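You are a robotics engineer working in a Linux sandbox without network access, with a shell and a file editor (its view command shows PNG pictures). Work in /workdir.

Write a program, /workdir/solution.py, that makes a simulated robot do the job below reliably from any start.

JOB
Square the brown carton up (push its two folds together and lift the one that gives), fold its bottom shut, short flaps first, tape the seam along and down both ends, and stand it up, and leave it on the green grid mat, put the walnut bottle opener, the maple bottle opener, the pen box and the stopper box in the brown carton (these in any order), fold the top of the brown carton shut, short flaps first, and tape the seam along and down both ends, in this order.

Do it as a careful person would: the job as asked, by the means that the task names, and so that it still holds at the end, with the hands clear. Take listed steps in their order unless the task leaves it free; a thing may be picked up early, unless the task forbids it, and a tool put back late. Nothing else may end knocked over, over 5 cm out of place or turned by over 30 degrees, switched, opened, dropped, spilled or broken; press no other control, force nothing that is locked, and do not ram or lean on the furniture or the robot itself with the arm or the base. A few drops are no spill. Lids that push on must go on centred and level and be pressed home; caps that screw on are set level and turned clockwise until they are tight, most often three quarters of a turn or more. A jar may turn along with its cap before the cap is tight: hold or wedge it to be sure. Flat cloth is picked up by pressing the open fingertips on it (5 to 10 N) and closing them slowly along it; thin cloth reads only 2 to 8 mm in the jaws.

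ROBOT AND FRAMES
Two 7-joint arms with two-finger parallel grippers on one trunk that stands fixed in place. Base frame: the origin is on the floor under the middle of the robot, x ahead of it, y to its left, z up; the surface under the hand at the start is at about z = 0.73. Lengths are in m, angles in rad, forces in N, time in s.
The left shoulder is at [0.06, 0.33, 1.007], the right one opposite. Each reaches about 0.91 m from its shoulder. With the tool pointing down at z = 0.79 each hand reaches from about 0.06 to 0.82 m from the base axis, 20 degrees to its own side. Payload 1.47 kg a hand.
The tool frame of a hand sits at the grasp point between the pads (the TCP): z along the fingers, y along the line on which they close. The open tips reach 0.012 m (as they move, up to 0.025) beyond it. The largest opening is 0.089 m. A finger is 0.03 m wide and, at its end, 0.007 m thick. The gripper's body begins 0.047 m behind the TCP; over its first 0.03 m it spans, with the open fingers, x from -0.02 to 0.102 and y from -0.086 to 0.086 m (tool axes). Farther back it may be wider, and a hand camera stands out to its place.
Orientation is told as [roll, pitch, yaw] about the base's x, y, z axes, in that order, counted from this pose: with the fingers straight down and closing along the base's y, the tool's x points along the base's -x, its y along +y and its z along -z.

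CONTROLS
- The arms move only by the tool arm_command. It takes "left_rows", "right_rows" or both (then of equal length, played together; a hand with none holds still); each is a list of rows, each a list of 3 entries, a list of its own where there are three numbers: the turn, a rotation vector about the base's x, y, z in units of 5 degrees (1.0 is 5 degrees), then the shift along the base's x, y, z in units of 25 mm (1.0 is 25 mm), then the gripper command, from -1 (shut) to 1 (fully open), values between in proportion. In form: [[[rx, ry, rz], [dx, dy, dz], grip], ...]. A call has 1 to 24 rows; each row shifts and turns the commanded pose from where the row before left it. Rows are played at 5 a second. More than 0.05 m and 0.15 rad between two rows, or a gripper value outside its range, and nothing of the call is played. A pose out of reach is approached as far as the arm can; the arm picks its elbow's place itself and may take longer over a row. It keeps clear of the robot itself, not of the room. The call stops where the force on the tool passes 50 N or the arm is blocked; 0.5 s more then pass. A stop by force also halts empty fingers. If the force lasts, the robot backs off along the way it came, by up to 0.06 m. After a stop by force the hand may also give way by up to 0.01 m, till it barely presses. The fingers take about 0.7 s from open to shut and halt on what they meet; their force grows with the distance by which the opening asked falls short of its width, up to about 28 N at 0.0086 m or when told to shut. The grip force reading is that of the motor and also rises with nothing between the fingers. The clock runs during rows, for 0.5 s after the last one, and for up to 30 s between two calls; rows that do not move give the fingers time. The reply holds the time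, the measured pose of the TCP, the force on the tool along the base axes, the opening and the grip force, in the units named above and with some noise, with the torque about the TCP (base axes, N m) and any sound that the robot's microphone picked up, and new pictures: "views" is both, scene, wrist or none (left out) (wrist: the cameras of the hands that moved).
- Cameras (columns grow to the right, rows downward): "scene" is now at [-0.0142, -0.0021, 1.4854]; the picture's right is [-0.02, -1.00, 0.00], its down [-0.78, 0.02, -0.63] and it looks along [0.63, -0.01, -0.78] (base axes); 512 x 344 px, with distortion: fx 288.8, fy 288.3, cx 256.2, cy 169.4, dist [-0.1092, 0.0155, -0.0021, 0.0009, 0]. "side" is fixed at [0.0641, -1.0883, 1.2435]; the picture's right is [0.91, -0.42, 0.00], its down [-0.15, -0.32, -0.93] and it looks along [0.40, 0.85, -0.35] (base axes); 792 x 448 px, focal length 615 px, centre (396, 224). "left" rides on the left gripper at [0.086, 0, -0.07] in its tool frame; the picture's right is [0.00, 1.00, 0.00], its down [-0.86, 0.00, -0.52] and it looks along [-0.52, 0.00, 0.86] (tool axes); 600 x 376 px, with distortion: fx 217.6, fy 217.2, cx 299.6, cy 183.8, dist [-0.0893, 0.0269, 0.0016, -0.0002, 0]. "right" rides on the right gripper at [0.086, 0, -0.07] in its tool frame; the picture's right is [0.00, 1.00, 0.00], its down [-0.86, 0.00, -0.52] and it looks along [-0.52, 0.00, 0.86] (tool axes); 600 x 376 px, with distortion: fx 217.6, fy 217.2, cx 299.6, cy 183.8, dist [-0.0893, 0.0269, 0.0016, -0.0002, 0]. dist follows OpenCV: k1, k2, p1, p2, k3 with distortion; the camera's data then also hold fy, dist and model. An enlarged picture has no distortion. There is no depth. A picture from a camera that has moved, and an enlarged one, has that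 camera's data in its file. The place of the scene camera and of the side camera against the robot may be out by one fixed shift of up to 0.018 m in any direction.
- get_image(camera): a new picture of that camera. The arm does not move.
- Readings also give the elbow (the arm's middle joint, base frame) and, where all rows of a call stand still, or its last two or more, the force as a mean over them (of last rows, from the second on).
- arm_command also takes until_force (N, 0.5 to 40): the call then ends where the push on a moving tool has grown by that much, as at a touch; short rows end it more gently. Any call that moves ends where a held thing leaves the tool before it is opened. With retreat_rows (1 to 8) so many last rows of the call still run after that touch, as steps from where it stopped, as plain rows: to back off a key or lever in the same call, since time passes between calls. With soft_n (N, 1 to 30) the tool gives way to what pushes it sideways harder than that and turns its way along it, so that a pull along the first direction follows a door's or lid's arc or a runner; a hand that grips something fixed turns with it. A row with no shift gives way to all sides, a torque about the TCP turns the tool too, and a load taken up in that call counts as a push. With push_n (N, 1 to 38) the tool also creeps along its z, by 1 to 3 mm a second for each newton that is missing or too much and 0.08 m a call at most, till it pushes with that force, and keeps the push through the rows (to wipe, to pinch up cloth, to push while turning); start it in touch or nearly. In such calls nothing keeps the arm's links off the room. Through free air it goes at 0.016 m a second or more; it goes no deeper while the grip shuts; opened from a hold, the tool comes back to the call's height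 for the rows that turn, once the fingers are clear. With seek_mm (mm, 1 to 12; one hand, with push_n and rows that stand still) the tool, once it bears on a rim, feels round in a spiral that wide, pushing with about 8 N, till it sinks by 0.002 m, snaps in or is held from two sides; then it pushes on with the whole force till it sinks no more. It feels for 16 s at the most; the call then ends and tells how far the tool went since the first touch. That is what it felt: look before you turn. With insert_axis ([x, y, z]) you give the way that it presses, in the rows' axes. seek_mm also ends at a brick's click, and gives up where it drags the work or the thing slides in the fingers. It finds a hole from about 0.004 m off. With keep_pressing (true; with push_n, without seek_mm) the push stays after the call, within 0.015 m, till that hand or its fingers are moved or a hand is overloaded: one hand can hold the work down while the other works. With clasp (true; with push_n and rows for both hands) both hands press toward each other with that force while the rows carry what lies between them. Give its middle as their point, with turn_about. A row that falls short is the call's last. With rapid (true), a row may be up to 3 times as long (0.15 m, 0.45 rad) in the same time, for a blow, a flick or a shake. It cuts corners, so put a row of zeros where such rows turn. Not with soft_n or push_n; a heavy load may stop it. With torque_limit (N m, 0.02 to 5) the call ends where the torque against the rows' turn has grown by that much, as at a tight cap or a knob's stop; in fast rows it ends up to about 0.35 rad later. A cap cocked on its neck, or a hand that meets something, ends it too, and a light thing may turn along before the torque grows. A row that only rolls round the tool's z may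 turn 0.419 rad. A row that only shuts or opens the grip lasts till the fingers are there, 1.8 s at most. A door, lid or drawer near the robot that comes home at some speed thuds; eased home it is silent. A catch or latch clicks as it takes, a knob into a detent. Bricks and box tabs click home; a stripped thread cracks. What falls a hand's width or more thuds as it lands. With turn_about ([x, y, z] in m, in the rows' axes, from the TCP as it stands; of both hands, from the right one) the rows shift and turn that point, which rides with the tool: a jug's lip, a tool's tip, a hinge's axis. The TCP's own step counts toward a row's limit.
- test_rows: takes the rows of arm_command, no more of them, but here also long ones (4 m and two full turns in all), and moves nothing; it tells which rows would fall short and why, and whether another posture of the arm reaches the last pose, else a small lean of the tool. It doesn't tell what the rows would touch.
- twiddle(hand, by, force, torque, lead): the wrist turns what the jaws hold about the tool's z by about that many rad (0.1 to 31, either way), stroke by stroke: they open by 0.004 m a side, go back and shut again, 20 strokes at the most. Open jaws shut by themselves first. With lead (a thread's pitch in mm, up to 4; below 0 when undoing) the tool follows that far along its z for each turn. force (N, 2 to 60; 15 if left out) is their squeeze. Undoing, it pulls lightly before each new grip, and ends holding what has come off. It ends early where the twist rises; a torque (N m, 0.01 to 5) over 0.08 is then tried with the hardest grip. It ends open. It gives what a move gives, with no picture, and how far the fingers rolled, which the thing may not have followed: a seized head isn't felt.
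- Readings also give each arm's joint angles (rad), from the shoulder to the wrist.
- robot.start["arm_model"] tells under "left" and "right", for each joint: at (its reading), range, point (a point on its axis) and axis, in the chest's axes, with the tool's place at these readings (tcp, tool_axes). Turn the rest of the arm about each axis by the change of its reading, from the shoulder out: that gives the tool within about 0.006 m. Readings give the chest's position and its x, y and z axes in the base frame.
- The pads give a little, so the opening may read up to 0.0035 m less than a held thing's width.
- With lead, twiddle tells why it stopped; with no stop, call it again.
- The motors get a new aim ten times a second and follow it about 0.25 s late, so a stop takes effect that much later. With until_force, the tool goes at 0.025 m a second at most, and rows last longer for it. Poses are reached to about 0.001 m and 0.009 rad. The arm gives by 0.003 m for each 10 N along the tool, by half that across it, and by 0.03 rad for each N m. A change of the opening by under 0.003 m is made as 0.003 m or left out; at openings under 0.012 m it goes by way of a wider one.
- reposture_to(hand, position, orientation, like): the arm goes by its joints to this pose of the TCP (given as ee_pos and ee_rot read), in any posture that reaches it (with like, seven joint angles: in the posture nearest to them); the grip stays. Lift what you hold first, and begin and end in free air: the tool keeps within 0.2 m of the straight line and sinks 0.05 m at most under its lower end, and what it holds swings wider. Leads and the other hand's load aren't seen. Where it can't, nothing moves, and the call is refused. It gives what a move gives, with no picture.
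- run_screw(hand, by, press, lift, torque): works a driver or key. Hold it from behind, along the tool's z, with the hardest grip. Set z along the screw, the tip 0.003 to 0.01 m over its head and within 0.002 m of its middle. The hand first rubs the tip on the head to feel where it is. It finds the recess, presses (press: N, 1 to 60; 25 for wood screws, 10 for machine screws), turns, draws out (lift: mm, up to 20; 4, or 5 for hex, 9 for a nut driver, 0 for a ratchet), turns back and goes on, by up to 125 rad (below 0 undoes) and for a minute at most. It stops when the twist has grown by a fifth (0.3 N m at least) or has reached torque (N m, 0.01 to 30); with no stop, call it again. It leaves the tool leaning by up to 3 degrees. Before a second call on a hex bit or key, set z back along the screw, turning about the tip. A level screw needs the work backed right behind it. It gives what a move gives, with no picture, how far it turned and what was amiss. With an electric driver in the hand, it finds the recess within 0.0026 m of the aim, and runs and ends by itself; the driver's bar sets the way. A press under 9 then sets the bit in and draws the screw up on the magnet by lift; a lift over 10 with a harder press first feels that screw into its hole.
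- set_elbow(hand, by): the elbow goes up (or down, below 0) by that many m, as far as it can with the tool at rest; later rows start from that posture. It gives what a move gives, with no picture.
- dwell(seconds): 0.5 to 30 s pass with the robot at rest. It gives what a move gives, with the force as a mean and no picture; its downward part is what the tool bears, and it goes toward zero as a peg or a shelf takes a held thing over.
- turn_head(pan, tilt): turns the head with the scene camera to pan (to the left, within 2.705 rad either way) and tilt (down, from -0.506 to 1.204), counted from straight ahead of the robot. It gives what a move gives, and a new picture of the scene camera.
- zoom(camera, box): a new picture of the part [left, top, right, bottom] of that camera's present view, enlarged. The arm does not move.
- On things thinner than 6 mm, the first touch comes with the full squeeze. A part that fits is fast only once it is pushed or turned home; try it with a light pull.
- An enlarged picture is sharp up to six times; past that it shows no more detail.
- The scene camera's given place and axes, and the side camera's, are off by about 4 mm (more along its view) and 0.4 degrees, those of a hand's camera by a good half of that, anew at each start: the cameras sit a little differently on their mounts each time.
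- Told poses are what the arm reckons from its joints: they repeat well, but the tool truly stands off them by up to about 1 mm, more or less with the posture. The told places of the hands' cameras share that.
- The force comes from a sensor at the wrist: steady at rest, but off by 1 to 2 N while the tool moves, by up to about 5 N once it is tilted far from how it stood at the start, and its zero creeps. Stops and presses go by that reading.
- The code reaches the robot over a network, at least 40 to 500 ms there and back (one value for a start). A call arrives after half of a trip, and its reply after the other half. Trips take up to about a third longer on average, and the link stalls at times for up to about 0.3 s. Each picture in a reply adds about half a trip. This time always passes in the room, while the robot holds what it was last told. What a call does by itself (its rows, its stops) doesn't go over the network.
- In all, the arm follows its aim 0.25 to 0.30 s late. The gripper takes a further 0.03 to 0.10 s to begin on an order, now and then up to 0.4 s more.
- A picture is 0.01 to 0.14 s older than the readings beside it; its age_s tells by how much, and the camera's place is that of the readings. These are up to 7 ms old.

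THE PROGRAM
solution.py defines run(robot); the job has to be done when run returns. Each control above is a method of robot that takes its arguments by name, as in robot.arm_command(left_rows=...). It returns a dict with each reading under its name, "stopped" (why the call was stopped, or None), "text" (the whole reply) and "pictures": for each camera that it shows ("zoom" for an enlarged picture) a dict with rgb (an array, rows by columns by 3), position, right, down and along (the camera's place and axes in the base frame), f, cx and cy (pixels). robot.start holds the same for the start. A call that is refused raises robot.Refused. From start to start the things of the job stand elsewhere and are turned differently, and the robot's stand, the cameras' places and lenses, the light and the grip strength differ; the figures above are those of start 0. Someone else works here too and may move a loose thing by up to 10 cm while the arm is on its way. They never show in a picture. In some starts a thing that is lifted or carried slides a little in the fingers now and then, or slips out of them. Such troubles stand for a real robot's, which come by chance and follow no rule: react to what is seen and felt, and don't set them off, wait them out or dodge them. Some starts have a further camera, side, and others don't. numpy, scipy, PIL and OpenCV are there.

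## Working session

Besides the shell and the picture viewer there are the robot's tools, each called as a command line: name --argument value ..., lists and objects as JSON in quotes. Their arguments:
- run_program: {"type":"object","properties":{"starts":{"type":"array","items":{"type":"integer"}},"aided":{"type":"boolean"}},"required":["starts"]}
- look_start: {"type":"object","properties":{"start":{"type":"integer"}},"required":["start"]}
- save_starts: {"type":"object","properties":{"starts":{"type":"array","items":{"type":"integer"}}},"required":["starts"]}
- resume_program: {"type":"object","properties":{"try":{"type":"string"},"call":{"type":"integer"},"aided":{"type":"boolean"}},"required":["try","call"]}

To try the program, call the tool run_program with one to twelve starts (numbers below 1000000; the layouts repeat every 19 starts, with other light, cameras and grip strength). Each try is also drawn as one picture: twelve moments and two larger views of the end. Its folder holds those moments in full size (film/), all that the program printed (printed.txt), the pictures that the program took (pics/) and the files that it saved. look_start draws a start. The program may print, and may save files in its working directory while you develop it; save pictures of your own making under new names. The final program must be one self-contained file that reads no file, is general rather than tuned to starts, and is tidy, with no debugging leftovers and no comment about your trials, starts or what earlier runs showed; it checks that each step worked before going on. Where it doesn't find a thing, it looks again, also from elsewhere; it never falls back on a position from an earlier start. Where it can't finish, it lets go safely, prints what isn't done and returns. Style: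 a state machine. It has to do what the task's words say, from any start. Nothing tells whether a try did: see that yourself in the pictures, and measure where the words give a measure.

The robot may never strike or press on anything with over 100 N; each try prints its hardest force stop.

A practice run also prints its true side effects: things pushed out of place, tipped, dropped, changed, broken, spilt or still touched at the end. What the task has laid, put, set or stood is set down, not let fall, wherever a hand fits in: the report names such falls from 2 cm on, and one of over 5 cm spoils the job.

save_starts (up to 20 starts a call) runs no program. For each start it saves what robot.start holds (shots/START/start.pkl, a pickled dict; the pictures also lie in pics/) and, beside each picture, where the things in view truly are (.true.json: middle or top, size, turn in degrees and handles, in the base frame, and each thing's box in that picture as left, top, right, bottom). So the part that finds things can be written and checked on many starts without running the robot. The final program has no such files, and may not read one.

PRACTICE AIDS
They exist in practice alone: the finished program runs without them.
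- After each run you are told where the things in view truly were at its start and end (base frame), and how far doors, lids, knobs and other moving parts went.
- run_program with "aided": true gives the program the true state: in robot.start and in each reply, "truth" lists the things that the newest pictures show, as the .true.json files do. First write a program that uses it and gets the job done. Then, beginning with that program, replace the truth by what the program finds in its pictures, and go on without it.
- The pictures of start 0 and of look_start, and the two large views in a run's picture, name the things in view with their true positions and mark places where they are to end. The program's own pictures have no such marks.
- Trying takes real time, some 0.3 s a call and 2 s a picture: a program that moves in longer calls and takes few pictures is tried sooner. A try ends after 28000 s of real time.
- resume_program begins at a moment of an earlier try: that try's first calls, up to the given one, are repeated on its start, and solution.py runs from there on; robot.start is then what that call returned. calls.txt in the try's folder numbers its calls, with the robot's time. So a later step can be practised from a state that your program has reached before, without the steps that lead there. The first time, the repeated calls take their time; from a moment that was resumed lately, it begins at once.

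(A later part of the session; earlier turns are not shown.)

run_program --starts '[62,63,65,72]' --aided true

```text
start 62: the program ran to its end; ended at 396 s after 170 calls; force stops 0; side effects: none; picture: runs/061_start62/film.png
truly, at the start (base frame, m): brown carton middle [0.538, -0.135, 0.732], turned -90.0 degrees; green grid mat top [0.538, -0.21, 0.73], turned -90.0 degrees; walnut bottle opener middle [0.45, 0.056, 0.741], turned 98.0 degrees; brown carton inside top [0.496, -0.135, 0.808], turned -90.0 degrees; maple bottle opener middle [0.453, 0.193, 0.741], turned -171.0 degrees; pen box middle [0.637, 0.089, 0.743], turned -74.0 degrees; stopper box middle [0.71, 0.175, 0.749], turned 7.0 degrees; brown carton back bottom flap middle [0.452, -0.285, 0.741], turned to 0.0 degrees (shut 90.0, open 0.0); brown carton front bottom flap middle [0.452, -0.135, 0.732], turned to 0.0 degrees (shut 90.0, open 0.0); brown carton left bottom flap middle [0.456, -0.1, 0.738], turned to 0.0 degrees (shut 90.0, open 0.0); brown carton right bottom flap middle [0.456, -0.32, 0.734], turned to -0.0 degrees (shut 90.0, open 0.0); brown carton back wall middle [0.538, -0.285, 0.741], turned to 178.0 degrees (shut 90.0, open 0.0); brown carton left wall middle [0.538, -0.1, 0.738], turned to 2.0 degrees (shut 90.0, open 0.0); brown carton right wall middle [0.538, -0.32, 0.734], turned to 2.0 degrees (shut 90.0, open 0.0); brown carton back top flap middle [0.624, -0.285, 0.741], turned to 0.0 degrees (shut 90.0, open 0.0); brown carton front top flap middle [0.624, -0.135, 0.732], turned to 0.0 degrees (shut 90.0, open 0.0)
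truly, at the end (base frame, m): brown carton middle [0.476, -0.162, 0.854], turned -75.0 degrees; green grid mat top [0.538, -0.21, 0.73], turned -90.0 degrees; walnut bottle opener middle [0.45, 0.056, 0.741], turned 98.0 degrees; brown carton inside top [0.55, -0.143, 0.896], turned -75.0 degrees; maple bottle opener middle [0.453, 0.193, 0.741], turned -171.0 degrees; pen box middle [0.637, 0.089, 0.743], turned -74.0 degrees; stopper box middle [0.71, 0.175, 0.749], turned 7.0 degrees; catcher bottom middle [0.588, 0.627, 0.762], turned -90.0 degrees; notched catcher side middle [0.588, 0.675, 0.766], turned -90.0 degrees
truly, parts that move: brown carton back bottom flap turns from 90 (shut) to 0 (open) degrees: 0 at the start, -14.7 to 90.3 on the way, 90.2 at the end; brown carton front bottom flap turns from 90 (shut) to 0 (open) degrees: 0 at the start, 0 to 90.3 on the way, 90.2 at the end; brown carton left bottom flap turns from 90 (shut) to 0 (open) degrees: 0 at the start, 0 to 91 on the way, 89.9 at the end; brown carton right bottom flap turns from 90 (shut) to 0 (open) degrees: -0 at the start, -0 to 90.9 on the way, 89.9 at the end; brown carton back wall turns from 90 (shut) to 0 (open) degrees: 178 at the start, 45 to 178 on the way, 90.2 at the end; brown carton left wall turns from 90 (shut) to 0 (open) degrees: 2 at the start, 2 to 135 on the way, 89.8 at the end; brown carton right wall turns from 90 (shut) to 0 (open) degrees: 2 at the start, 2 to 135 on the way, 89.8 at the end; brown carton back top flap turns from 90 (shut) to 0 (open) degrees: 0 at the start, 0 to 2.4 on the way, 1 at the end
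0:survey 11:find_things 16:make_room 17:square 37:upend 47:overfold 55:short_flaps 64:long_flaps 72:shut 77:take_gun 92:first_end 110:seam 115:last_end 120:down_end 125:leave_seam !! leave_seam: the tape gun slipped out of the right hand
131:leave_seam 133:review_gun 137:take_gun !! take_gun: the right hand fell short by 0.046 m
139:review_gun 142:take_gun !! take_gun: the right hand fell short by 0.047 m
144:review_gun 147:take_gun !! take_gun: the right hand fell short by 0.047 m
149:review_gun 152:take_gun !! take_gun: the right hand fell short by 0.047 m
154:review_gun 157:take_gun !! take_gun: the right hand fell short by 0.047 m
159:review_gun 162:take_gun !! take_gun: the right hand fell short by 0.047 m
164:review_gun 167:take_gun 167:give_up !! Not done: fold and tape its bottom; stand it up on the mat; put the maple bottle opener in; put the stopper box in; put the walnut bottle opener in; put the pen box in; fold and tape its top; leave the tape gun in its place
real 411

start 63: the program ran to its end; ended at 1364 s after 681 calls; force stops 7, the hardest at 59 N; side effects: none; picture: runs/061_start63/film.png
truly, at the start (base frame, m): brown carton middle [0.548, -0.13, 0.732], turned -67.0 degrees; green grid mat top [0.538, -0.21, 0.73], turned -90.0 degrees; walnut bottle opener middle [0.474, 0.089, 0.741], turned -154.0 degrees; brown carton inside top [0.509, -0.147, 0.808], turned -67.0 degrees; maple bottle opener middle [0.463, 0.24, 0.741], turned 170.0 degrees; pen box middle [0.575, 0.112, 0.743], turned -167.0 degrees; stopper box middle [0.829, 0.031, 0.749], turned -12.0 degrees; brown carton left bottom flap middle [0.458, -0.13, 0.738], turned to 0.0 degrees (shut 90.0, open 0.0); brown carton left top flap middle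 [0.61, -0.066, 0.738], turned to 0.0 degrees (shut 90.0, open 0.0); brown carton front bottom flap middle [0.468, -0.164, 0.732], turned to 0.0 degrees (shut 90.0, open 0.0); brown carton left wall middle [0.534, -0.098, 0.738], turned to 2.0 degrees (shut 90.0, open 0.0); brown carton back bottom flap middle [0.526, -0.302, 0.741], turned to 0.0 degrees (shut 90.0, open 0.0); brown carton front top flap middle [0.628, -0.097, 0.732], turned to 0.0 degrees (shut 90.0, open 0.0); brown carton right bottom flap middle [0.544, -0.333, 0.734], turned to -0.0 degrees (shut 90.0, open 0.0); brown carton back wall middle [0.606, -0.268, 0.741], turned to 178.0 degrees (shut 90.0, open 0.0); brown carton back top flap middle [0.686, -0.235, 0.741], turned to 0.0 degrees (shut 90.0, open 0.0)
truly, at the end (base frame, m): brown carton middle [0.626, -0.153, 0.78], turned -81.0 degrees; green grid mat top [0.538, -0.21, 0.73], turned -90.0 degrees; walnut bottle opener middle [0.545, -0.207, 0.77], turned -165.0 degrees; brown carton inside top [0.55, -0.165, 0.738], turned -81.0 degrees; maple bottle opener middle [0.548, -0.208, 0.748], turned -163.0 degrees; pen box middle [0.544, -0.192, 0.794], turned -161.0 degrees; stopper box middle [0.579, -0.111, 0.756], turned -72.0 degrees; red tape gun middle [0.513, -0.487, 0.759], turned 1.0 degrees; catcher bottom middle [0.588, 0.627, 0.762], turned -90.0 degrees; brown carton right top flap middle [0.568, -0.275, 0.862], turned to 1.3 degrees (shut 90.0, open 0.0)
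truly, parts that move: brown carton left bottom flap turns from 90 (shut) to 0 (open) degrees: 0 at the start, 0 to 91.3 on the way, 89.7 at the end; brown carton left top flap turns from 90 (shut) to 0 (open) degrees: 0 at the start, -1.4 to 2.4 on the way, 1.4 at the end; brown carton front bottom flap turns from 90 (shut) to 0 (open) degrees: 0 at the start, 0 to 90.3 on the way, 89.9 at the end; brown carton left wall turns from 90 (shut) to 0 (open) degrees: 2 at the start, 2 to 135 on the way, 89.8 at the end; brown carton back bottom flap turns from 90 (shut) to 0 (open) degrees: 0 at the start, -11.9 to 90.3 on the way, 89.9 at the end; brown carton front top flap turns from 90 (shut) to 0 (open) degrees: 0 at the start, -2.2 to 3.8 on the way, -1 at the end; brown carton right bottom flap turns from 90 (shut) to 0 (open) degrees: -0 at the start, -0.2 to 97.9 on the way, 89.7 at the end; brown carton back wall turns from 90 (shut) to 0 (open) degrees: 178 at the start, 45 to 178 on the way, 90.2 at the end
 to press on
207:leave_seam 209:put_gun 218:take_gun 233:first_end 251:seam 258:last_end 263:down_end 268:leave_seam 273:put_gun 281:check_tape !! the tape does not cover the seam and both ends
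293:shut 298:take_gun 313:first_end 329:seam 334:last_end 339:down_end 346:leave_seam 351:put_gun 361:check_tape 369:turn_over 385:pick 392:stow !! stow: the maple bottle opener met something on its way into the carton
398:review_goods 399:fetch 405:pick 412:stow !! stow: the maple bottle opener met something on its way into the carton
418:review_goods 419:fetch 425:pick 432:stow 443:pick !! pick: a hand met something on its way
449:review_goods 453:review_carton 457:pick 464:fetch 471:pick 478:stow 490:pick 497:stow 508:pick 515:stow !! stow: the pen box met something on its way into the carton
521:review_goods 522:fetch 528:pick 535:stow !! stow: the pen box met something on its way into the carton
541:review_goods 542:fetch 548:pick 555:stow !! stow: the pen box met something on its way into the carton
561:review_goods 562:fetch 568:pick 575:stow 587:short_flaps !! short_flaps: the carton is not at the work place
589:review_carton 593:shift_carton 605:review_carton 610:short_flaps !! short_flaps: stopped in row 10 (left hand): the force on the tool passed its limit at 57 N (the readings are from after the stop); the commanded pose is now the measured one
617:review_carton 622:short_flaps !! short_flaps: stopped in row 10 (left hand): the force on the tool passed its limit at 59 N (the readings are from after the stop); the commanded pose is now the measured one
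629:review_carton 634:short_flaps !! short_flaps: stopped in row 10 (left hand): the force on the tool passed its limit at 57 N (the readings are from after the stop); the commanded pose is now the measured one
641:review_carton 646:short_flaps !! short_flaps: stopped in row 10 (left hand): the force on the tool passed its limit at 57 N (the readings are from after the stop); the commanded pose is now the measured one
653:review_carton 658:short_flaps !! short_flaps: stopped in row 10 (left hand): the force on the tool passed its limit at 57 N (the readings are from after the stop); the commanded pose is now the measured one
665:review_carton 670:short_flaps !! short_flaps: stopped in row 11 (left hand): the force on the tool passed its limit at 55 N (the readings are from after the stop); the commanded pose is now the measured one
677:review_carton 677:give_up !! Not done: fold and tape its top
real 1437

start 65: the program ran to its end; ended at 747 s after 326 calls; force stops 0; side effects: none; picture: runs/061_start65/film.png
truly, at the start (base frame, m): brown carton middle [0.506, -0.077, 0.732], turned -78.0 degrees; green grid mat top [0.588, -0.16, 0.73], turned -90.0 degrees; walnut bottle opener middle [0.638, 0.102, 0.741], turned -171.0 degrees; brown carton inside top [0.465, -0.086, 0.808], turned -78.0 degrees; maple bottle opener middle [0.474, 0.156, 0.741], turned -179.0 degrees; pen box middle [0.723, 0.275, 0.743], turned -102.0 degrees; stopper box middle [0.577, 0.287, 0.749], turned -58.0 degrees; brown carton back bottom flap middle [0.454, -0.242, 0.741], turned to 0.0 degrees (shut 90.0, open 0.0); brown carton right bottom flap middle [0.465, -0.276, 0.734], turned to -0.0 degrees (shut 90.0, open 0.0); brown carton back wall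 middle [0.538, -0.223, 0.741], turned to 178.0 degrees (shut 90.0, open 0.0); brown carton front bottom flap middle [0.422, -0.096, 0.732], turned to 0.0 degrees (shut 90.0, open 0.0); brown carton left bottom flap middle [0.418, -0.061, 0.738], turned to 0.0 degrees (shut 90.0, open 0.0); brown carton right wall middle [0.546, -0.258, 0.734], turned to 2.0 degrees (shut 90.0, open 0.0); brown carton left wall middle [0.498, -0.043, 0.738], turned to 2.0 degrees (shut 90.0, open 0.0); brown carton back top flap middle [0.623, -0.205, 0.741], turned to 0.0 degrees (shut 90.0, open 0.0); catcher bottom middle [0.638, 0.677, 0.762], turned -90.0 degrees
truly, at the end (base frame, m): brown carton middle [0.608, -0.133, 0.78], turned -76.0 degrees; green grid mat top [0.588, -0.16, 0.73], turned -90.0 degrees; walnut bottle opener middle [0.533, -0.195, 0.77], turned -158.0 degrees; brown carton inside top [0.533, -0.152, 0.738], turned -76.0 degrees; maple bottle opener middle [0.533, -0.195, 0.748], turned -157.0 degrees; pen box middle [0.526, -0.18, 0.794], turned -159.0 degrees; stopper box middle [0.554, -0.094, 0.756], turned -70.0 degrees
truly, parts that move: brown carton back bottom flap turns from 90 (shut) to 0 (open) degrees: 0 at the start, -14.1 to 90.3 on the way, 90 at the end; brown carton right bottom flap turns from 90 (shut) to 0 (open) degrees: -0 at the start, -0.7 to 91.7 on the way, 89.7 at the end; brown carton back wall turns from 90 (shut) to 0 (open) degrees: 178 at the start, 45 to 178 on the way, 90.2 at the end; brown carton front bottom flap turns from 90 (shut) to 0 (open) degrees: 0 at the start, 0 to 90.3 on the way, 90 at the end; brown carton left bottom flap turns from 90 (shut) to 0 (open) degrees: 0 at the start, -0.2 to 91 on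 the way, 89.7 at the end; brown carton right wall turns from 90 (shut) to 0 (open) degrees: 2 at the start, 2 to 135 on the way, 89.8 at the end; brown carton left wall turns from 90 (shut) to 0 (open) degrees: 2 at the start, 2 to 135 on the way, 89.8 at the end; brown carton back top flap turns from 90 (shut) to 0 (open) degrees: 0 at the start, -2.4 to 90.3 on the way, 90.2 at the end
0:survey 12:find_things 17:make_room 18:square 38:upend 48:overfold 56:short_flaps 65:long_flaps 73:shut 77:take_gun 90:first_end 108:seam 114:last_end 119:down_end 124:leave_seam 129:put_gun 137:check_tape 145:turn_over 161:pick 168:stow 179:pick 186:stow 198:pick 205:stow 216:pick 223:stow 235:short_flaps 244:long_flaps 252:shut 257:take_gun 270:first_end 286:seam 292:last_end 297:down_end 302:leave_seam 307:put_gun 315:check_tape 324:finish !! The job is done.
real 908

start 72: the program ran to its end; ended at 1071 s after 498 calls; force stops 0; side effects: none; picture: runs/061_start72/film.png
truly, at the start (base frame, m): brown carton middle [0.588, -0.135, 0.732], turned -90.0 degrees; green grid mat top [0.588, -0.21, 0.73], turned -90.0 degrees; walnut bottle opener middle [0.578, 0.137, 0.741], turned -4.0 degrees; brown carton inside top [0.546, -0.135, 0.808], turned -90.0 degrees; maple bottle opener middle [0.493, 0.168, 0.741], turned -161.0 degrees; pen box middle [0.653, 0.105, 0.743], turned -180.0 degrees; stopper box middle [0.766, 0.155, 0.749], turned -45.0 degrees; brown carton back bottom flap middle [0.502, -0.285, 0.741], turned to 0.0 degrees (shut 90.0, open 0.0); brown carton right bottom flap middle [0.506, -0.32, 0.734], turned to -0.0 degrees (shut 90.0, open 0.0); brown carton back wall middle [0.588, -0.285, 0.741], turned to 178.0 degrees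 (shut 90.0, open 0.0); brown carton front bottom flap middle [0.502, -0.135, 0.732], turned to 0.0 degrees (shut 90.0, open 0.0); brown carton right wall middle [0.588, -0.32, 0.734], turned to 2.0 degrees (shut 90.0, open 0.0); brown carton left bottom flap middle [0.506, -0.1, 0.738], turned to 0.0 degrees (shut 90.0, open 0.0); brown carton left wall middle [0.588, -0.1, 0.738], turned to 2.0 degrees (shut 90.0, open 0.0); brown carton back top flap middle [0.674, -0.285, 0.741], turned to 0.0 degrees (shut 90.0, open 0.0); brown carton right top flap middle [0.67, -0.32, 0.734], turned to -0.0 degrees (shut 90.0, open 0.0)
truly, at the end (base frame, m): brown carton middle [0.618, -0.135, 0.78], turned -77.0 degrees; green grid mat top [0.588, -0.21, 0.73], turned -90.0 degrees; walnut bottle opener middle [0.539, -0.186, 0.77], turned 15.0 degrees; brown carton inside top [0.544, -0.152, 0.738], turned -77.0 degrees; maple bottle opener middle [0.541, -0.191, 0.748], turned -159.0 degrees; pen box middle [0.534, -0.171, 0.793], turned -159.0 degrees; stopper box middle [0.562, -0.096, 0.756], turned -70.0 degrees
truly, parts that move: brown carton back bottom flap turns from 90 (shut) to 0 (open) degrees: 0 at the start, -12.6 to 90.3 on the way, 90 at the end; brown carton right bottom flap turns from 90 (shut) to 0 (open) degrees: -0 at the start, -0.1 to 90.6 on the way, 89.7 at the end; brown carton back wall turns from 90 (shut) to 0 (open) degrees: 178 at the start, 45 to 178 on the way, 90.3 at the end; brown carton front bottom flap turns from 90 (shut) to 0 (open) degrees: 0 at the start, 0 to 90.3 on the way, 90 at the end; brown carton right wall turns from 90 (shut) to 0 (open) degrees: 2 at the start, 2 to 135 on the way, 89.7 at the end; brown carton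 left bottom flap turns from 90 (shut) to 0 (open) degrees: 0 at the start, -0.1 to 90 on the way, 89.7 at the end; brown carton left wall turns from 90 (shut) to 0 (open) degrees: 2 at the start, 2 to 135 on the way, 89.7 at the end; brown carton back top flap turns from 90 (shut) to 0 (open) degrees: 0 at the start, -1.8 to 90.3 on the way, 90.2 at the end
0:survey 11:find_things 16:make_room 17:square 37:upend 47:overfold 55:short_flaps 64:long_flaps 72:shut 77:take_gun 92:first_end 108:seam 113:last_end 118:down_end 124:leave_seam 129:put_gun 137:check_tape 145:turn_over 161:pick 168:stow 179:pick 186:fetch 192:pick 199:stow 211:pick 218:stow 229:pick 236:stow 248:short_flaps 257:long_flaps 265:shut 270:take_gun 285:first_end 301:seam 307:last_end 312:down_end 317:leave_seam 323:put_gun 331:check_tape !! the tape does not cover the seam and both ends
343:shut 348:take_gun 361:first_end 378:seam 385:last_end 390:down_end 397:leave_seam 402:put_gun 410:check_tape !! the tape does not cover the seam and both ends
421:shut 425:take_gun 440:first_end 457:seam 463:last_end 468:down_end 474:leave_seam 480:put_gun 488:check_tape 496:finish !! The job is done.
real 1244
```

```bash
cd /workdir && D=runs/061_start62 W=230 tools/lg leave_seam | head -32; grep -E "cal|see" runs/061_start63/log.txt | head -40; sed -n 1,3p runs/061_start63/printed.txt | cut -c1-1500
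```

```text
== leave_seam
126 leave_seam:1327 t313 l10N R[0.471 0.15 1.064] F[-4.6 2.8 0.8] w22 
127 leave_seam:1329 t315 L[0.557 -0.148 0.95] F[0.3 0.0 0.0] w45 r6N bb90 fb90 lb89 lw89 rb89 c[0.476, -0.162, 0.854] y-75.0 t90
128 leave_seam:1330 t319 L[0.5 0.329 1.201] F[0.3 0.1 0.5] w45 r6N 
129 leave_seam:1332 t325 R[0.661 -0.553 1.095] F[-3.9 3.9 -0.6] w22 
130 leave_seam:1332 t327 R[0.677 -0.592 1.094] F[-3.0 3.6 2.7] w0  [tape in [-306, 148, 83]] heard: thud stopped in row 3 (right hand): the held thing left the tool; the commanded pose is now the
!! leave_seam: the tape gun slipped out of the right hand
== leave_seam
132 leave_seam:1332 t328 R[0.677 -0.592 1.093] F[-3.1 3.9 2.5] w0  [tape at [745, -509, 759] y89 t0] stopped in row 1 (right hand): the held thing left the tool; the commanded pose is now the
133 leave_seam:1332 t329 R[0.677 -0.591 1.093] F[-3.3 3.7 2.6] w0 
== review_gun
134 back_off:871 t331 R[0.677 -0.591 1.093] F[-3.3 3.8 2.5] w20 
135 back_off:876 t333 R[0.58 -0.644 1.123] F[-1.0 2.7 1.0] w20 q[0.2 -0.1 -0.7 2.0 -0.2 0.4 0.4] e[0.08 -0.36 1.3] 
136 back_off:876 t336 R[0.36 -0.56 1.12] F[0.3 0.7 0.0] w20 q[0.0 -0.4 -0.5 1.9 -0.2 1.6 -0.5] e[-0.01 -0.36 1.3] 
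   see tape gun scene 1 q0.79 [] err [ 1.2 -0.2] 0.6 sh90
== take_gun
138 take_gun:1241 t339 R[0.667 -0.568 1.058] F[0.2 0.4 -0.2] w20  right hand out of reach, approached as far as the arm can: row 8 (row 8: the arm is stretched; short by 0.007 m and 0.0 rad)
!! take_gun: the right hand fell short by 0.046 m
== review_gun
140 back_off:871 t342 R[0.667 -0.569 1.058] F[0.2 0.6 0.1] w40 
141 back_off:876 t344 R[0.359 -0.56 1.12] F[0.0 -0.1 0.2] w40 q[0.0 -0.4 -0.5 1.9 -0.2 1.6 -0.5] e[-0.01 -0.36 1.3] 
   see tape gun scene 1 q0.76 [] err [ 1.7 -0.4] 0.7 sh90
== take_gun
143 take_gun:1241 t348 R[0.667 -0.568 1.059] F[0.3 0.5 -0.2] w40  right hand out of reach, approached as far as the arm can: row 9 (row 9: the arm is stretched; short by 0.012 m and 0.0 rad)
!! take_gun: the right hand fell short by 0.047 m
== review_gun
145 back_off:871 t351 R[0.667 -0.568 1.059] F[0.2 0.4 0.0] w60 
146 back_off:876 t354 R[0.36 -0.56 1.12] F[0.0 0.4 0.2] w60 q[0.0 -0.4 -0.5 1.9 -0.2 1.6 -0.5] e[-0.01 -0.36 1.3] 
   see tape gun scene 1 q0.79 [] err [ 1.5 -0.2] 0.7 sh90
== take_gun
148 take_gun:1241 t357 R[0.667 -0.569 1.058] F[-0.1 0.7 0.3] w60  right hand out of reach, approached as far as the arm can: row 8 (row 8: the arm is stretched; short by 0.007 m and 0.0 rad)
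!! take_gun: the right hand fell short by 0.047 m
   cal [-1.1  1. ] -0.12 {'s': [-2.0, -5.9, 0.8, 3.5, -5.0, 1.2], 'l': [0.9, 0.5, 3.2, 0.8, -1.3, -0.8], 'r': [1.4, -2.2, -2.3, 2.0, -0.8, 4.0]}
   see maple bottle opener scene 1 q0.87 [] err [-1.9  1.2] -0.6 sh90
   see stopper box scene 1 q1.00 [] err [0.2 0.2] 0.7 sh90
   see walnut bottle opener scene 1 q0.97 [] err [-0.4  1.1] 0.0 sh90
   see pen box scene 1 q0.95 [] err [-0.1  0.9] -0.5 sh90
   see tape gun scene 1 q0.90 [] err [-0.4  0.6] 0.2 sh90
   see flat carton scene 1 q0.94 [] err [0.1 0.4] -0.3 sh2
   see flat carton left 1 q0.78 [] err [ 0.9 -0.1] -0.3 sh2
   see opened carton scene 1 q0.83 [56] err [-0.   1.2] -0.0 sh57
   see standing carton scene 1 q0.82 [58, 0, 0, 1, -1] err [0.4 0.8] 0.2 sh58
   see standing carton scene 1 q0.83 [90, -1, 0, 1, 0] err [0.6 1. ] -0.2 sh90
   see standing carton scene 1 q0.92 [88, 1, 50, 0, 50] err [-1.  1.] -0.1 sh88
   see standing carton scene 1 q0.92 [89, 1, 50, 0, 50] err [-0.8  1. ] 0.0 sh89
   see standing carton scene 1 q0.92 [89, 1, 50, 0, 50] err [-0.7  0.8] 0.0 sh89
   see standing carton scene 1 q0.93 [90, 34, 60, 32, 60] err [-0.7  1.2] -0.2 sh90
   see tape gun right 1 q0.67 [] err [1.6 0.3] 1.3 sh90
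   see tape gun right 1 q0.80 [] err [1.3 0.8] 1.0 sh90
   see tape gun right 1 q0.79 [] err [1.4 0.7] 0.9 sh90
   see tape gun right 1 q0.82 [] err [1.2 0.7] 0.4 sh90
   see tape gun right 1 q0.80 [] err [0.8 0.8] 0.4 sh90
   see tape gun right 1 q0.80 [] err [0.8 0.4] 0.6 sh90
   see tape gun right 1 q0.79 [] err [0.4 0.4] 0.6 sh90
   see tape gun right 1 q0.79 [] err [1.5 0.4] 0.7 sh90
   see tape gun right 1 q0.81 [] err [0.9 0.4] 0.7 sh90
   see tape gun right 1 q0.81 [] err [1.3 1.1] 0.7 sh90
   see standing carton scene 1 q0.92 [90, 90, 90, 90, 90] err [-0.7  1.1] -0.2 sh90
   see standing carton scene 1 q0.91 [90, 90, 90, 90, 90] err [-0.7  0.9] -0.2 sh90
   see tape gun right 1 q0.75 [] err [1.7 1.4] 0.6 sh90
   see tape gun right 1 q0.75 [] err [2.2 0.6] 0.9 sh90
   see standing carton scene 1 q0.91 [90, 90, 90, 90, 90] err [-1.1  0.9] 0.0 sh90
   see standing carton scene 1 q0.90 [90, 90, 90, 90, 90] err [-1.1  0.9] 0.0 sh90
   see standing carton scene 1 q0.98 [90, 1, -1, 0, 1] err [-0.2  1.2] -0.2 sh90
   see maple bottle opener left 1 q1.00 [] err [-2.1  1.8] -0.2 sh90
   see standing carton scene 1 q0.98 [90, 1, -1, 0, 1] err [-0.1  1. ] -0.2 sh90
   see maple bottle opener left 1 q1.00 [] err [-1.8  1.8] -0.4 sh90
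   see standing carton scene 1 q0.97 [90, 3, -1, 0, 1] err [-0.2  0.6] 0.0 sh90
   see maple bottle opener left 1 q1.00 [] err [-1.9  2.3] 0.3 sh90
   see standing carton scene 1 q0.98 [90, 3, -1, 0, 1] err [-0.5  0.9] -0.1 sh90
   see stopper box left 1 q1.00 [] err [-1.   0.7] 0.1 sh90
   see stopper box scene 1 q1.00 [] err [0.9 0.6] 1.0 sh90
0:survey 11:find_things 16:make_room 17:square 37:upend 46:overfold 54:short_flaps 63:long_flaps !! long_flaps: stopped in row 11 (left hand): the force on the tool passed its limit at 52 N (the readings are from after the stop); the commanded pose is now the measured one
66:review_carton 71:shift_carton 81:review_carton 86:short_flaps 95:long_flaps 103:shut 108:take_gun !! take_gun: the tape gun is not in the fingers as it should be
125:review_gun 125:put_gun 134:take_gun !! take_gun: the tape gun is not in the fingers as it should be
```

```bash
cd /workdir && D=runs/061_start63 W=250 tools/lg overfold | sed -n 1,135p | cut -c1-235
```

```text
== overfold
   see standing carton scene 1 q0.82 [58, 0, 0, 1, -1] err [0.4 0.8] 0.2 sh58
48 overfold:1115 t95 L[0.54 -0.079 1.04] F[-0.1 -0.5 -0.2] w40 q[0.4 0.3 0.4 1.5 -0.2 1.1 0.3] e[0.19 0.26 1.27] 
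49 overfold:1115 t98 R[0.539 -0.302 1.04] F[0.5 -0.9 -0.2] w50 q[0.2 -0.2 -0.1 2.1 -0.2 1.0 0.8] e[0.07 -0.33 1.31] 
50 overfold:1116 t102 L[0.54 -0.078 0.955] F[-0.1 2.2 0.8] w4 R[0.539 -0.304 0.954] F[0.6 -3.5 0.0] w4 lw57 c[0.474, -0.15, 0.854] y-90.0 t90
51 overfold:1122 t108 L[0.52 -0.081 0.965] F[-2.2 -3.4 -0.5] w4 R[0.522 -0.302 0.965] F[2.7 3.1 0.0] w4 lw135 c[0.466, -0.245, 0.864] y-90.0 t89
52 overfold:1122 t113 L[0.522 -0.042 0.965] F[-0.2 0.1 -0.6] w4 R[0.58 -0.258 0.964] F[0.7 -1.3 0.2] w4 lw90 c[0.477, -0.17, 0.864] y-75.0 t90
53 overfold:1123 t115 L[0.522 -0.042 0.955] F[-0.3 -0.5 0.2] w40 R[0.58 -0.258 0.954] F[0.1 -0.7 0.6] w40 lw89 c[0.477, -0.17, 0.854] y-75.0 t90
54 overfold:1124 t116 L[0.521 -0.042 1.015] F[-0.5 -0.6 0.1] w40 R[0.579 -0.258 1.014] F[0.0 -0.8 0.0] w40 
== short_flaps
   see standing carton scene 1 q0.83 [90, -1, 0, 1, 0] err [0.6 1. ] -0.2 sh90
56 short_flaps:1152 t121 L[0.525 0.022 1.044] F[-0.2 -0.6 0.3] w0 
57 short_flaps:1153 t122 R[0.592 -0.226 1.058] F[0.2 -0.5 0.0] w89 
58 short_flaps:1154 t124 L[0.529 0.007 1.022] F[-0.2 -0.2 0.1] w0 R[0.591 -0.226 1.022] F[0.2 -0.8 0.1] w89 
59 short_flaps:1155 t125 L[0.53 0.002 0.962] F[-0.2 -0.2 0.1] w0 R[0.592 -0.226 0.957] F[-0.3 -0.5 -0.2] w89 
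60 short_flaps:1157 t128 L[0.547 -0.055 0.951] F[-0.1 2.3 3.9] w0 R[0.577 -0.168 0.945] F[0.3 -3.3 2.5] w89 lb38 lw89 rb60 c[0.482, -0.183, 0.854] y-75.0 t90
61 short_flaps:1158 t131 L[0.549 -0.059 0.938] F[-5.9 7.8 15.8] w0 r5N lb52 lw89 rb60 c[0.483, -0.183, 0.854] y-75.0 t90
62 short_flaps:1159 t133 l13N R[0.574 -0.152 0.912] F[3.5 -11.6 5.7] w85 lb75 lw89 rb97 c[0.482, -0.177, 0.859] y-75.0 t90
63 short_flaps:1160 t135 L[0.507 0.017 1.004] F[0.0 -0.8 0.5] w0 r6N lb76 lw89 rb89 c[0.477, -0.157, 0.854] y-74.0 t90
== long_flaps
64 long_flaps:1177 t139 L[0.47 -0.06 0.964] F[0.6 -0.3 3.9] w8 r4N fb8 lb56 lw92 rb89 c[0.479, -0.153, 0.855] y-78.0 t90
65 long_flaps:1178 t142 L[0.507 -0.056 0.959] F[-1.2 1.7 9.8] w38 r4N bt18 fb8 lb56 lw92 rb89 c[0.506, -0.15, 0.855] y-78.0 t92 stops so far: 1, the hardest at 52 N stopped in row 11 (left hand): the force on the tool passed its limit 
!! long_flaps: stopped in row 11 (left hand): the force on the tool passed its limit at 52 N (the readings are from after the stop); the commanded pose is now the measured one
== review_carton
67 back_off:871 t145 L[0.508 -0.055 0.964] F[1.7 -1.5 2.6] w57 R[0.571 -0.145 0.91] F[0.1 -0.6 3.6] w90 bt8 lb56 lw92 rb89 c[0.507, -0.147, 0.854] y-79.0 t90 left hand out of reach, approached as far as the arm can: row 1 (row 1: the a
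68 back_off:875 t147 L[0.516 -0.019 1.037] F[1.8 -1.5 1.3] w57 R[0.571 -0.146 1.039] F[0.3 -0.4 -0.2] w89 bt8? lb42 lw88 rb49 c[0.503, -0.135, 0.854] y-80.0 t90 stops so far: 1, the hardest at 52 N
69 back_off:876 t151 L[0.36 0.521 1.12] F[0.0 0.3 -0.2] w57 q[-0.4 -0.4 -0.1 2.0 -0.1 1.6 -0.5] e[-0.0 0.31 1.3]  stops so far: 1, the hardest at 52 N
70 back_off:876 t153 R[0.359 -0.561 1.121] F[-0.2 -0.4 0.4] w89 q[0.0 -0.4 -0.5 1.9 -0.2 1.6 -0.5] e[-0.01 -0.36 1.3]  stops so far: 1, the hardest at 52 N
   see standing carton scene 1 q0.92 [88, 1, 50, 0, 50] err [-1.  1.] -0.1 sh88
== shift_carton
72 carry:1391 t157 L[0.545 0.073 0.953] F[1.0 -1.8 1.4] w57 q[0.5 0.2 -0.4 2.2 1.6 1.1 -2.3] e[0.16 0.3 1.29] bt6 lb42 lw88 rb49 c[0.503, -0.135, 0.854] y-80.0 t90 stops so far: 1, the hardest at 52 N
73 carry:1391 t161 R[0.613 -0.319 0.952] F[0.4 2.3 1.9] w89 q[-0.7 0.8 0.5 1.4 0.7 1.6 -2.2] e[0.26 -0.46 1.18]  stops so far: 1, the hardest at 52 N
74 carry:1392 t163 L[0.552 0.02 0.853] F[1.0 -2.0 1.3] w60 R[0.603 -0.267 0.853] F[0.5 2.2 1.4] w60  stops so far: 1, the hardest at 52 N
75 carry:1395 t165 L[0.554 0.013 0.853] F[0.3 1.3 1.6] w61 R[0.603 -0.26 0.853] F[0.9 -1.3 1.0] w60 bt6 lb42 lw89 rb49 c[0.504, -0.137, 0.854] y-80.0 t90 stops so far: 1, the hardest at 52 N
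76 carry:1395 t166 L[0.554 0.013 0.853] F[-0.6 3.8 2.4] w60 R[0.602 -0.26 0.853] F[1.5 -4.1 1.3] w60  stops so far: 1, the hardest at 52 N
77 carry:1395 t168 L[0.556 0.013 0.852] F[-0.9 6.1 2.9] w61 R[0.603 -0.26 0.853] F[1.7 -5.5 1.2] w61 bt6 lb42 lw90 rb49 c[0.505, -0.137, 0.854] y-80.0 t90 stops so far: 1, the hardest at 52 N
78 carry:1402 t170 L[0.516 -0.017 0.882] F[-1.0 6.6 0.8] w61 R[0.585 -0.284 0.883] F[3.0 -6.6 1.4] w61 bt6 lb42 lw90 rb49 c[0.478, -0.17, 0.883] y-75.0 t90 stops so far: 1, the hardest at 52 N
79 carry:1403 t171 L[0.515 -0.017 0.853] F[-1.4 5.8 0.9] w61 R[0.586 -0.285 0.855] F[2.5 -5.9 0.8] w61 bt6 lb42 lw90 rb49 c[0.478, -0.17, 0.855] y-75.0 t90 stops so far: 1, the hardest at 52 N
80 carry:1404 t173 L[0.51 -0.007 0.853] F[0.5 -2.5 1.3] w60 R[0.588 -0.294 0.854] F[0.6 2.1 1.2] w60 bt6 lb42 lw89 rb49 c[0.476, -0.17, 0.854] y-75.0 t90 stops so far: 1, the hardest at 52 N
81 carry:1405 t175 L[0.503 0.022 1.073] F[0.8 -2.0 1.2] w60 R[0.596 -0.322 1.073] F[0.8 2.2 0.9] w60  stops so far: 1, the hardest at 52 N
== review_carton
82 back_off:871 t177 L[0.503 0.022 1.074] F[1.1 -2.1 1.5] w80 R[0.596 -0.322 1.073] F[0.2 2.4 1.1] w80  stops so far: 1, the hardest at 52 N
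83 back_off:876 t180 L[0.36 0.52 1.12] F[0.3 0.1 -0.1] w80 q[-0.4 -0.4 -0.1 2.0 -0.1 1.5 -0.5] e[-0.01 0.31 1.3]  stops so far: 1, the hardest at 52 N
84 back_off:876 t181 R[0.502 -0.414 1.127] F[-0.2 0.3 0.4] w80 q[-0.4 0.1 0.0 1.5 0.3 1.7 -1.2] e[0.13 -0.35 1.3]  stops so far: 1, the hardest at 52 N
85 back_off:876 t183 R[0.36 -0.56 1.12] F[-0.2 -0.4 0.3] w80 q[0.0 -0.4 -0.5 1.9 -0.2 1.6 -0.5] e[-0.01 -0.36 1.3]  stops so far: 1, the hardest at 52 N
   see standing carton scene 1 q0.92 [89, 1, 50, 0, 50] err [-0.8  1. ] 0.0 sh89
== short_flaps
   see standing carton scene 1 q0.92 [89, 1, 50, 0, 50] err [-0.7  0.8] 0.0 sh89
88 short_flaps:1152 t190 L[0.522 0.019 1.045] F[-0.6 -0.3 0.5] w0  stops so far: 1, the hardest at 52 N
89 short_flaps:1153 t193 R[0.59 -0.225 1.057] F[0.0 -0.5 0.7] w89  stops so far: 1, the hardest at 52 N
90 short_flaps:1154 t195 L[0.526 0.006 1.022] F[-0.3 -0.4 0.2] w0 R[0.59 -0.225 1.023] F[0.0 -0.4 0.2] w89  stops so far: 1, the hardest at 52 N
91 short_flaps:1155 t197 L[0.527 0.0 0.963] F[-0.4 -0.2 0.3] w0 R[0.59 -0.225 0.957] F[-0.1 -0.3 0.1] w89  stops so far: 1, the hardest at 52 N
92 short_flaps:1157 t200 L[0.544 -0.057 0.948] F[-0.8 -0.2 1.0] w0 R[0.574 -0.166 0.944] F[0.7 -1.4 0.3] w89 bt6 lb53 lw88 rb55 c[0.477, -0.171, 0.854] y-75.0 t90 stops so far: 1, the hardest at 52 N
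93 short_flaps:1158 t202 L[0.546 -0.062 0.929] F[-0.9 2.4 7.0] w0 bt6 lb86 lw89 rb56 c[0.479, -0.174, 0.854] y-75.0 t90 stops so far: 1, the hardest at 52 N
94 short_flaps:1159 t205 l4N R[0.568 -0.146 0.91] F[0.7 -2.9 3.8] w89 bt6 lb91 lw89 rb91 c[0.478, -0.174, 0.854] y-75.0 t90 stops so far: 1, the hardest at 52 N
95 short_flaps:1160 t207 L[0.505 0.015 1.004] F[-0.3 -0.9 0.4] w0 r5N bt6 lb90 lw89 rb91 c[0.478, -0.173, 0.854] y-75.0 t90 stops so far: 1, the hardest at 52 N
== long_flaps
96 long_flaps:1177 t211 L[0.467 -0.063 0.964] F[2.1 -1.1 1.0] w4 r4N bt6 fb16 lb90 lw88 rb91 c[0.477, -0.172, 0.854] y-74.0 t90 stops so far: 1, the hardest at 52 N
97 long_flaps:1178 t214 L[0.505 -0.053 0.926] F[2.3 0.4 3.4] w4 r4N bt6 fb67 lb91 lw88 rb91 c[0.477, -0.173, 0.854] y-74.0 t90 stops so far: 1, the hardest at 52 N
98 long_flaps:1176 t218 l4N R[0.634 -0.236 1.022] F[0.2 1.9 1.6] w70 bt6? fb67 lb88 lw88 rb87 c[0.477, -0.173, 0.854] y-74.0 t90 stops so far: 1, the hardest at 52 N
99 long_flaps:1177 t222 l4N R[0.634 -0.236 0.963] F[0.4 2.1 4.1] w4 bb16 bt6? fb67 lb88 lw88 rb87 c[0.477, -0.173, 0.854] y-75.0 t90 stops so far: 1, the hardest at 52 N
100 long_flaps:1178 t225 l5N R[0.595 -0.247 0.927] F[-0.2 1.6 4.6] w4 bb67 bt5 fb67 lb88 lw88 rb88 c[0.477, -0.173, 0.854] y-74.0 t90 stops so far: 1, the hardest at 52 N
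101 long_flaps:1179 t226 L[0.49 -0.058 0.95] F[2.9 -2.4 0.9] w4 R[0.611 -0.242 0.95] F[-1.0 2.9 4.3] w4 bb41 bt6 fb42 lb87 lw88 rb87 c[0.477, -0.173, 0.854] y-74.0 t90 stops so far: 1, the hardest at 52 N
102 long_flaps:1180 t229 L[0.499 0.015 0.982] F[1.3 -1.7 1.2] w30 R[0.601 -0.315 0.982] F[0.2 2.0 1.6] w30 bb31 bt6 fb35 lb85 lw89 rb85 c[0.477, -0.175, 0.854] y-75.0 t90 stops so far: 1, the hardest at 52 N
103 long_flaps:1181 t233 L[0.486 0.081 1.055] F[-0.3 -0.4 0.6] w30 R[0.614 -0.382 1.054] F[-0.2 0.7 -0.2] w30  stops so far: 1, the hardest at 52 N
== shut
   see standing carton scene 1 q0.93 [90, 34, 60, 32, 60] err [-0.7  1.2] -0.2 sh90
105 shut:1195 t239 L[0.532 -0.086 1.008] F[-0.3 -0.8 0.4] w88  stops so far: 1, the hardest at 52 N
106 shut:1197 t243 L[0.531 -0.08 0.932] F[0.8 -2.6 10.3] w40 bb87 bt6 fb88 lb89 lw89 rb89 c[0.477, -0.175, 0.854] y-75.0 t90 stops so far: 1, the hardest at 52 N
107 press_flaps:1203 t244 L[0.531 -0.08 0.93] F[0.3 -1.7 13.1] w40 bb90 bt6 fb90 lb89 lw89 rb89 c[0.477, -0.175, 0.854] y-75.0 t90 stops so far: 1, the hardest at 52 N
108 press_flaps:1203 t246 L[0.531 -0.08 0.93] F[-0.4 -0.9 16.0] w41 bb90 bt6 fb90 lb90 lw89 rb90 c[0.477, -0.175, 0.854] y-75.0 t90 stops so far: 1, the hardest at 52 N
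== take_gun
109 take_gun:1241 t248 l17N R[0.428 -0.493 1.05] F[-0.2 0.6 0.1] w30 bb90 bt6 fb90 lb90 lw89 rb90 c[0.478, -0.175, 0.854] y-75.0 t90 stops so far: 1, the hardest at 52 N
110 take_gun:1242 t254 l16N R[0.476 -0.493 0.922] F[0.0 -0.1 0.4] w30 !J7=2.84 q[-0.2 -0.0 -0.2 2.2 -0.0 1.0 2.8] e[0.1 -0.35 1.3]  stops so far: 1, the hardest at 52 N
111 find_gun_below:1235 t256 l16N R[0.517 -0.478 0.909] F[0.0 -0.4 0.3] w89 !J7=2.88  stops so far: 1, the hardest at 52 N
   see tape gun right 1 q0.67 [] err [1.6 0.3] 1.3 sh90
113 take_gun:1247 t258 l17N R[0.472 -0.511 0.822] F[0.2 -0.3 0.2] w50  stops so far: 1, the hardest at 52 N
114 take_gun:1248 t261 l16N R[0.472 -0.511 0.762] F[0.2 -0.3 0.2] w50  stops so far: 1, the hardest at 52 N
115 take_gun:1250 t263 l17N R[0.472 -0.511 0.762] F[0.5 -1.0 0.3] w22  stops so far: 1, the hardest at 52 N
   hold [-58.5 -16.9  -0.5   1.2   0.2] true [-59.5  16.9   3.2] 0.2
117 take_gun:1252 t265 l16N R[0.471 -0.511 0.782] F[0.1 -0.2 -3.8] w22  [tape in [-61, 17, 9]] stops so far: 1, the hardest at 52 N
118 take_gun:1253 t267 l16N R[0.472 -0.511 0.883] F[3.0 1.1 -6.1] w22  [tape in [-63, 17, 24]] stops so far: 1, the hardest at 52 N
119 take_gun:1257 t273 l16N R[0.6 -0.548 1.02] F[1.2 -1.4 -3.7] w22  [tape in [-59, 18, 39]] stops so far: 1, the hardest at 52 N
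120 reposture_to REFUSED it found no way there; nothing moved
121 take_gun:1259 t276 l17N R[0.646 -0.614 1.073] F[2.8 -0.9 -3.5] w22 q[-0.3 0.1 -0.2 2.1 0.3 -0.1 1.6] e[0.14 -0.36 1.29]  stops so far: 1, the hardest at 52 N
122 take_gun:1259 t278 l17N R[0.677 -0.592 1.092] F[2.9 -2.3 -3.1] w22 q[0.2 0.4 -0.7 2.1 -0.1 -0.7 1.1] e[0.2 -0.34 1.27]  stops so far: 1, the hardest at 52 N
   hold None true [-57.9  16.7  39.1] -36.8
!! take_gun: the tape gun is not in the fingers as it should be
== review_gun
== put_gun
126 reposture_to REFUSED it found no way there; nothing moved
127 put_gun:1338 t282 l17N R[0.623 -0.586 1.03] F[1.3 -1.9 -3.6] w22 q[-0.0 0.1 -0.4 2.1 -0.1 0.2 2.0] e[0.13 -0.35 1.3]  stops so far: 1, the hardest at 52 N
128 put_gun:1338 t284 l16N R[0.476 -0.492 0.983] F[0.4 -0.3 -3.9] w22 !J7=2.84 q[-0.3 -0.1 -0.0 2.1 -0.0 1.1 2.8] e[0.08 -0.34 1.3] bb90 bt7 fb90 lb90 lw89 rb90 c[0.478, -0.175, 0.854] y-75.0 t90 stops so far: 1, the hardest at 52 N
129 put_gun:1339 t287 l16N R[0.476 -0.492 0.781] F[0.8 -0.4 -2.0] w22 !J7=2.81 bb90 bt6 fb90 lb90 lw89 rb90 c[0.478, -0.175, 0.854] y-75.0 t90 [tape in [-62, 17, 11]] stops so far: 1, the hardest at 52 N
130 put_gun:1340 t289 l7N R[0.476 -0.492 0.765] F[-1.1 -0.3 -0.9] w22 bb87 bt6 fb87 lb89 lw89 rb89 c[0.478, -0.175, 0.854] y-75.0 t90 [tape in [-60, 18, 7]] stops so far: 1, the hardest at 52 N stopped in row 8 (right hand): the force 
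131 put_gun:1341 t291 l7N R[0.476 -0.492 0.765] F[-0.1 -0.2 0.1] w50 !J7=2.81  [tape at [537, -478, 759] y-4 t0] stops so far: 1, the hardest at 52 N
132 put_gun:1342 t293 l7N R[0.476 -0.492 0.834] F[-0.1 -0.4 0.2] w50 !J7=2.82  stops so far: 1, the hardest at 52 N
133 find_gun_below:1235 t294 l6N R[0.518 -0.479 0.908] F[0.2 -0.4 -0.2] w89 !J7=2.90  stops so far: 1, the hardest at 52 N
   see tape gun right 1 q0.80 [] err [1.3 0.8] 1.0 sh90
== take_gun
135 take_gun:1241 t296 l7N R[0.427 -0.491 1.049] F[0.0 -0.8 -0.2] w89 !J7=2.83  stops so far: 1, the hardest at 52 N
136 take_gun:1242 t298 l7N R[0.477 -0.49 0.922] F[0.3 -0.3 0.2] w89 !J7=2.83 q[-0.3 -0.0 -0.1 2.2 0.0 1.0 2.8] e[0.1 -0.35 1.3]  stops so far: 1, the hardest at 52 N
137 find_gun_below:1235 t300 l7N R[0.517 -0.477 0.909] F[0.1 -0.4 -0.1] w89 !J7=2.87  stops so far: 1, the hardest at 52 N
   see tape gun right 1 q0.79 [] err [1.4 0.7] 0.9 sh90
139 take_gun:1247 t303 l7N R[0.477 -0.491 0.822] F[-0.2 -0.6 -0.1] w50  stops so far: 1, the hardest at 52 N
140 take_gun:1248 t306 l7N R[0.477 -0.492 0.762] F[0.1 -0.5 0.4] w50  stops so far: 1, the hardest at 52 N
141 take_gun:1250 t308 l7N R[0.477 -0.492 0.762] F[-1.0 0.0 0.0] w22  stops so far: 1, the hardest at 52 N
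   hold [-57.9 -17.1  -1.    1.    0.2] true [-59.   17.    2.8] 0.2
143 take_gun:1252 t309 l7N R[0.477 -0.491 0.781] F[0.2 -0.5 -4.2] w22  [tape in [-60, 18, 8]] stops so far: 1, the hardest at 52 N
144 take_gun:1253 t312 l7N R[0.477 -0.492 0.882] F[0.1 -0.4 -4.2] w22 !J7=2.83  [tape in [-60, 17, 32]] stops so far: 1, the hardest at 52 N
145 take_gun:1257 t317 l8N R[0.598 -0.55 1.02] F[0.6 -1.2 -3.6] w22  stops so far: 1, the hardest at 52 N
146 reposture_to REFUSED it found no way there; nothing moved
147 take_gun:1259 t319 l7N R[0.644 -0.616 1.074] F[1.8 -3.3 -3.7] w22 q[-0.3 0.1 -0.2 2.1 0.3 -0.1 1.6] e[0.14 -0.36 1.29]  stops so far: 1, the hardest at 52 N
148 take_gun:1259 t322 l7N R[0.677 -0.591 1.092] F[2.6 -2.8 -3.1] w22 q[0.1 0.3 -0.6 2.2 -0.1 -0.7 1.0] e[0.2 -0.34 1.27]  stops so far: 1, the hardest at 52 N
   hold None true [-60.2  16.4  32.3] -33.5
!! take_gun: the tape gun is not in the fingers as it should be
== review_gun
== put_gun
152 reposture_to REFUSED it found no way there; nothing moved
153 put_gun:1338 t325 l7N R[0.623 -0.584 1.032] F[1.9 -2.1 -3.8] w22 q[-0.1 0.1 -0.4 2.1 -0.1 0.2 1.9] e[0.13 -0.35 1.3]  stops so far: 1, the hardest at 52 N
154 put_gun:1338 t328 l7N R[0.476 -0.492 0.982] F[-0.2 -0.1 -4.1] w22 !J7=2.84 q[-0.3 -0.1 -0.1 2.1 -0.0 1.1 2.8] e[0.09 -0.34 1.3]  stops so far: 1, the hardest at 52 N
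155 put_gun:1339 t331 l7N R[0.476 -0.492 0.783] F[0.1 -0.5 -1.7] w22 !J7=2.81  [tape in [-61, 18, 11]] stops so far: 1, the hardest at 52 N
156 put_gun:1340 t333 l6N R[0.476 -0.492 0.762] F[-0.2 -0.5 -1.3] w22 bb84 bt6 fb84 lb89 lw89 rb89 c[0.478, -0.175, 0.854] y-75.0 t90 [tape in [-60, 18, 4]] stops so far: 1, the hardest at 52 N stopped in row 8 (right hand): the force 
157 put_gun:1341 t335 l6N R[0.476 -0.492 0.762] F[-0.2 -0.5 0.1] w50 !J7=2.81  [tape at [537, -479, 759] y-4 t0] stops so far: 1, the hardest at 52 N
158 put_gun:1342 t336 l6N R[0.476 -0.493 0.832] F[0.1 -0.4 -0.4] w50 !J7=2.83 bb83 bt6 fb84 lb89 lw89 rb89 c[0.478, -0.175, 0.854] y-75.0 t90 stops so far: 1, the hardest at 52 N
159 find_gun_below:1235 t338 l6N R[0.517 -0.478 0.908] F[-0.5 -0.3 -0.2] w89 !J7=2.89  stops so far: 1, the hardest at 52 N
   see tape gun right 1 q0.82 [] err [1.2 0.7] 0.4 sh90
== take_gun
161 take_gun:1241 t340 l6N R[0.426 -0.491 1.049] F[-0.2 -0.4 -0.4] w89 !J7=2.83 bb83 bt6 fb83 lb89 lw89 rb89 c[0.478, -0.175, 0.854] y-75.0 t90 stops so far: 1, the hardest at 52 N
162 take_gun:1242 t341 l7N R[0.477 -0.492 0.922] F[0.0 -0.4 0.0] w89 !J7=2.84 q[-0.3 -0.0 -0.1 2.2 -0.0 1.0 2.8] e[0.1 -0.35 1.3]  stops so far: 1, the hardest at 52 N
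163 find_gun_below:1235 t342 l7N R[0.518 -0.477 0.909] F[0.1 -0.9 0.2] w89 !J7=2.89  stops so far: 1, the hardest at 52 N
   see tape gun right 1 q0.80 [] err [0.8 0.8] 0.4 sh90
165 take_gun:1247 t344 l7N R[0.476 -0.492 0.823] F[0.1 -0.3 0.3] w50 !J7=2.81  stops so far: 1, the hardest at 52 N
166 take_gun:1248 t347 l6N R[0.476 -0.492 0.763] F[-0.3 -0.3 -0.3] w50  stops so far: 1, the hardest at 52 N
167 take_gun:1250 t349 l7N R[0.476 -0.492 0.763] F[-1.0 0.0 1.9] w22  stops so far: 1, the hardest at 52 N
```

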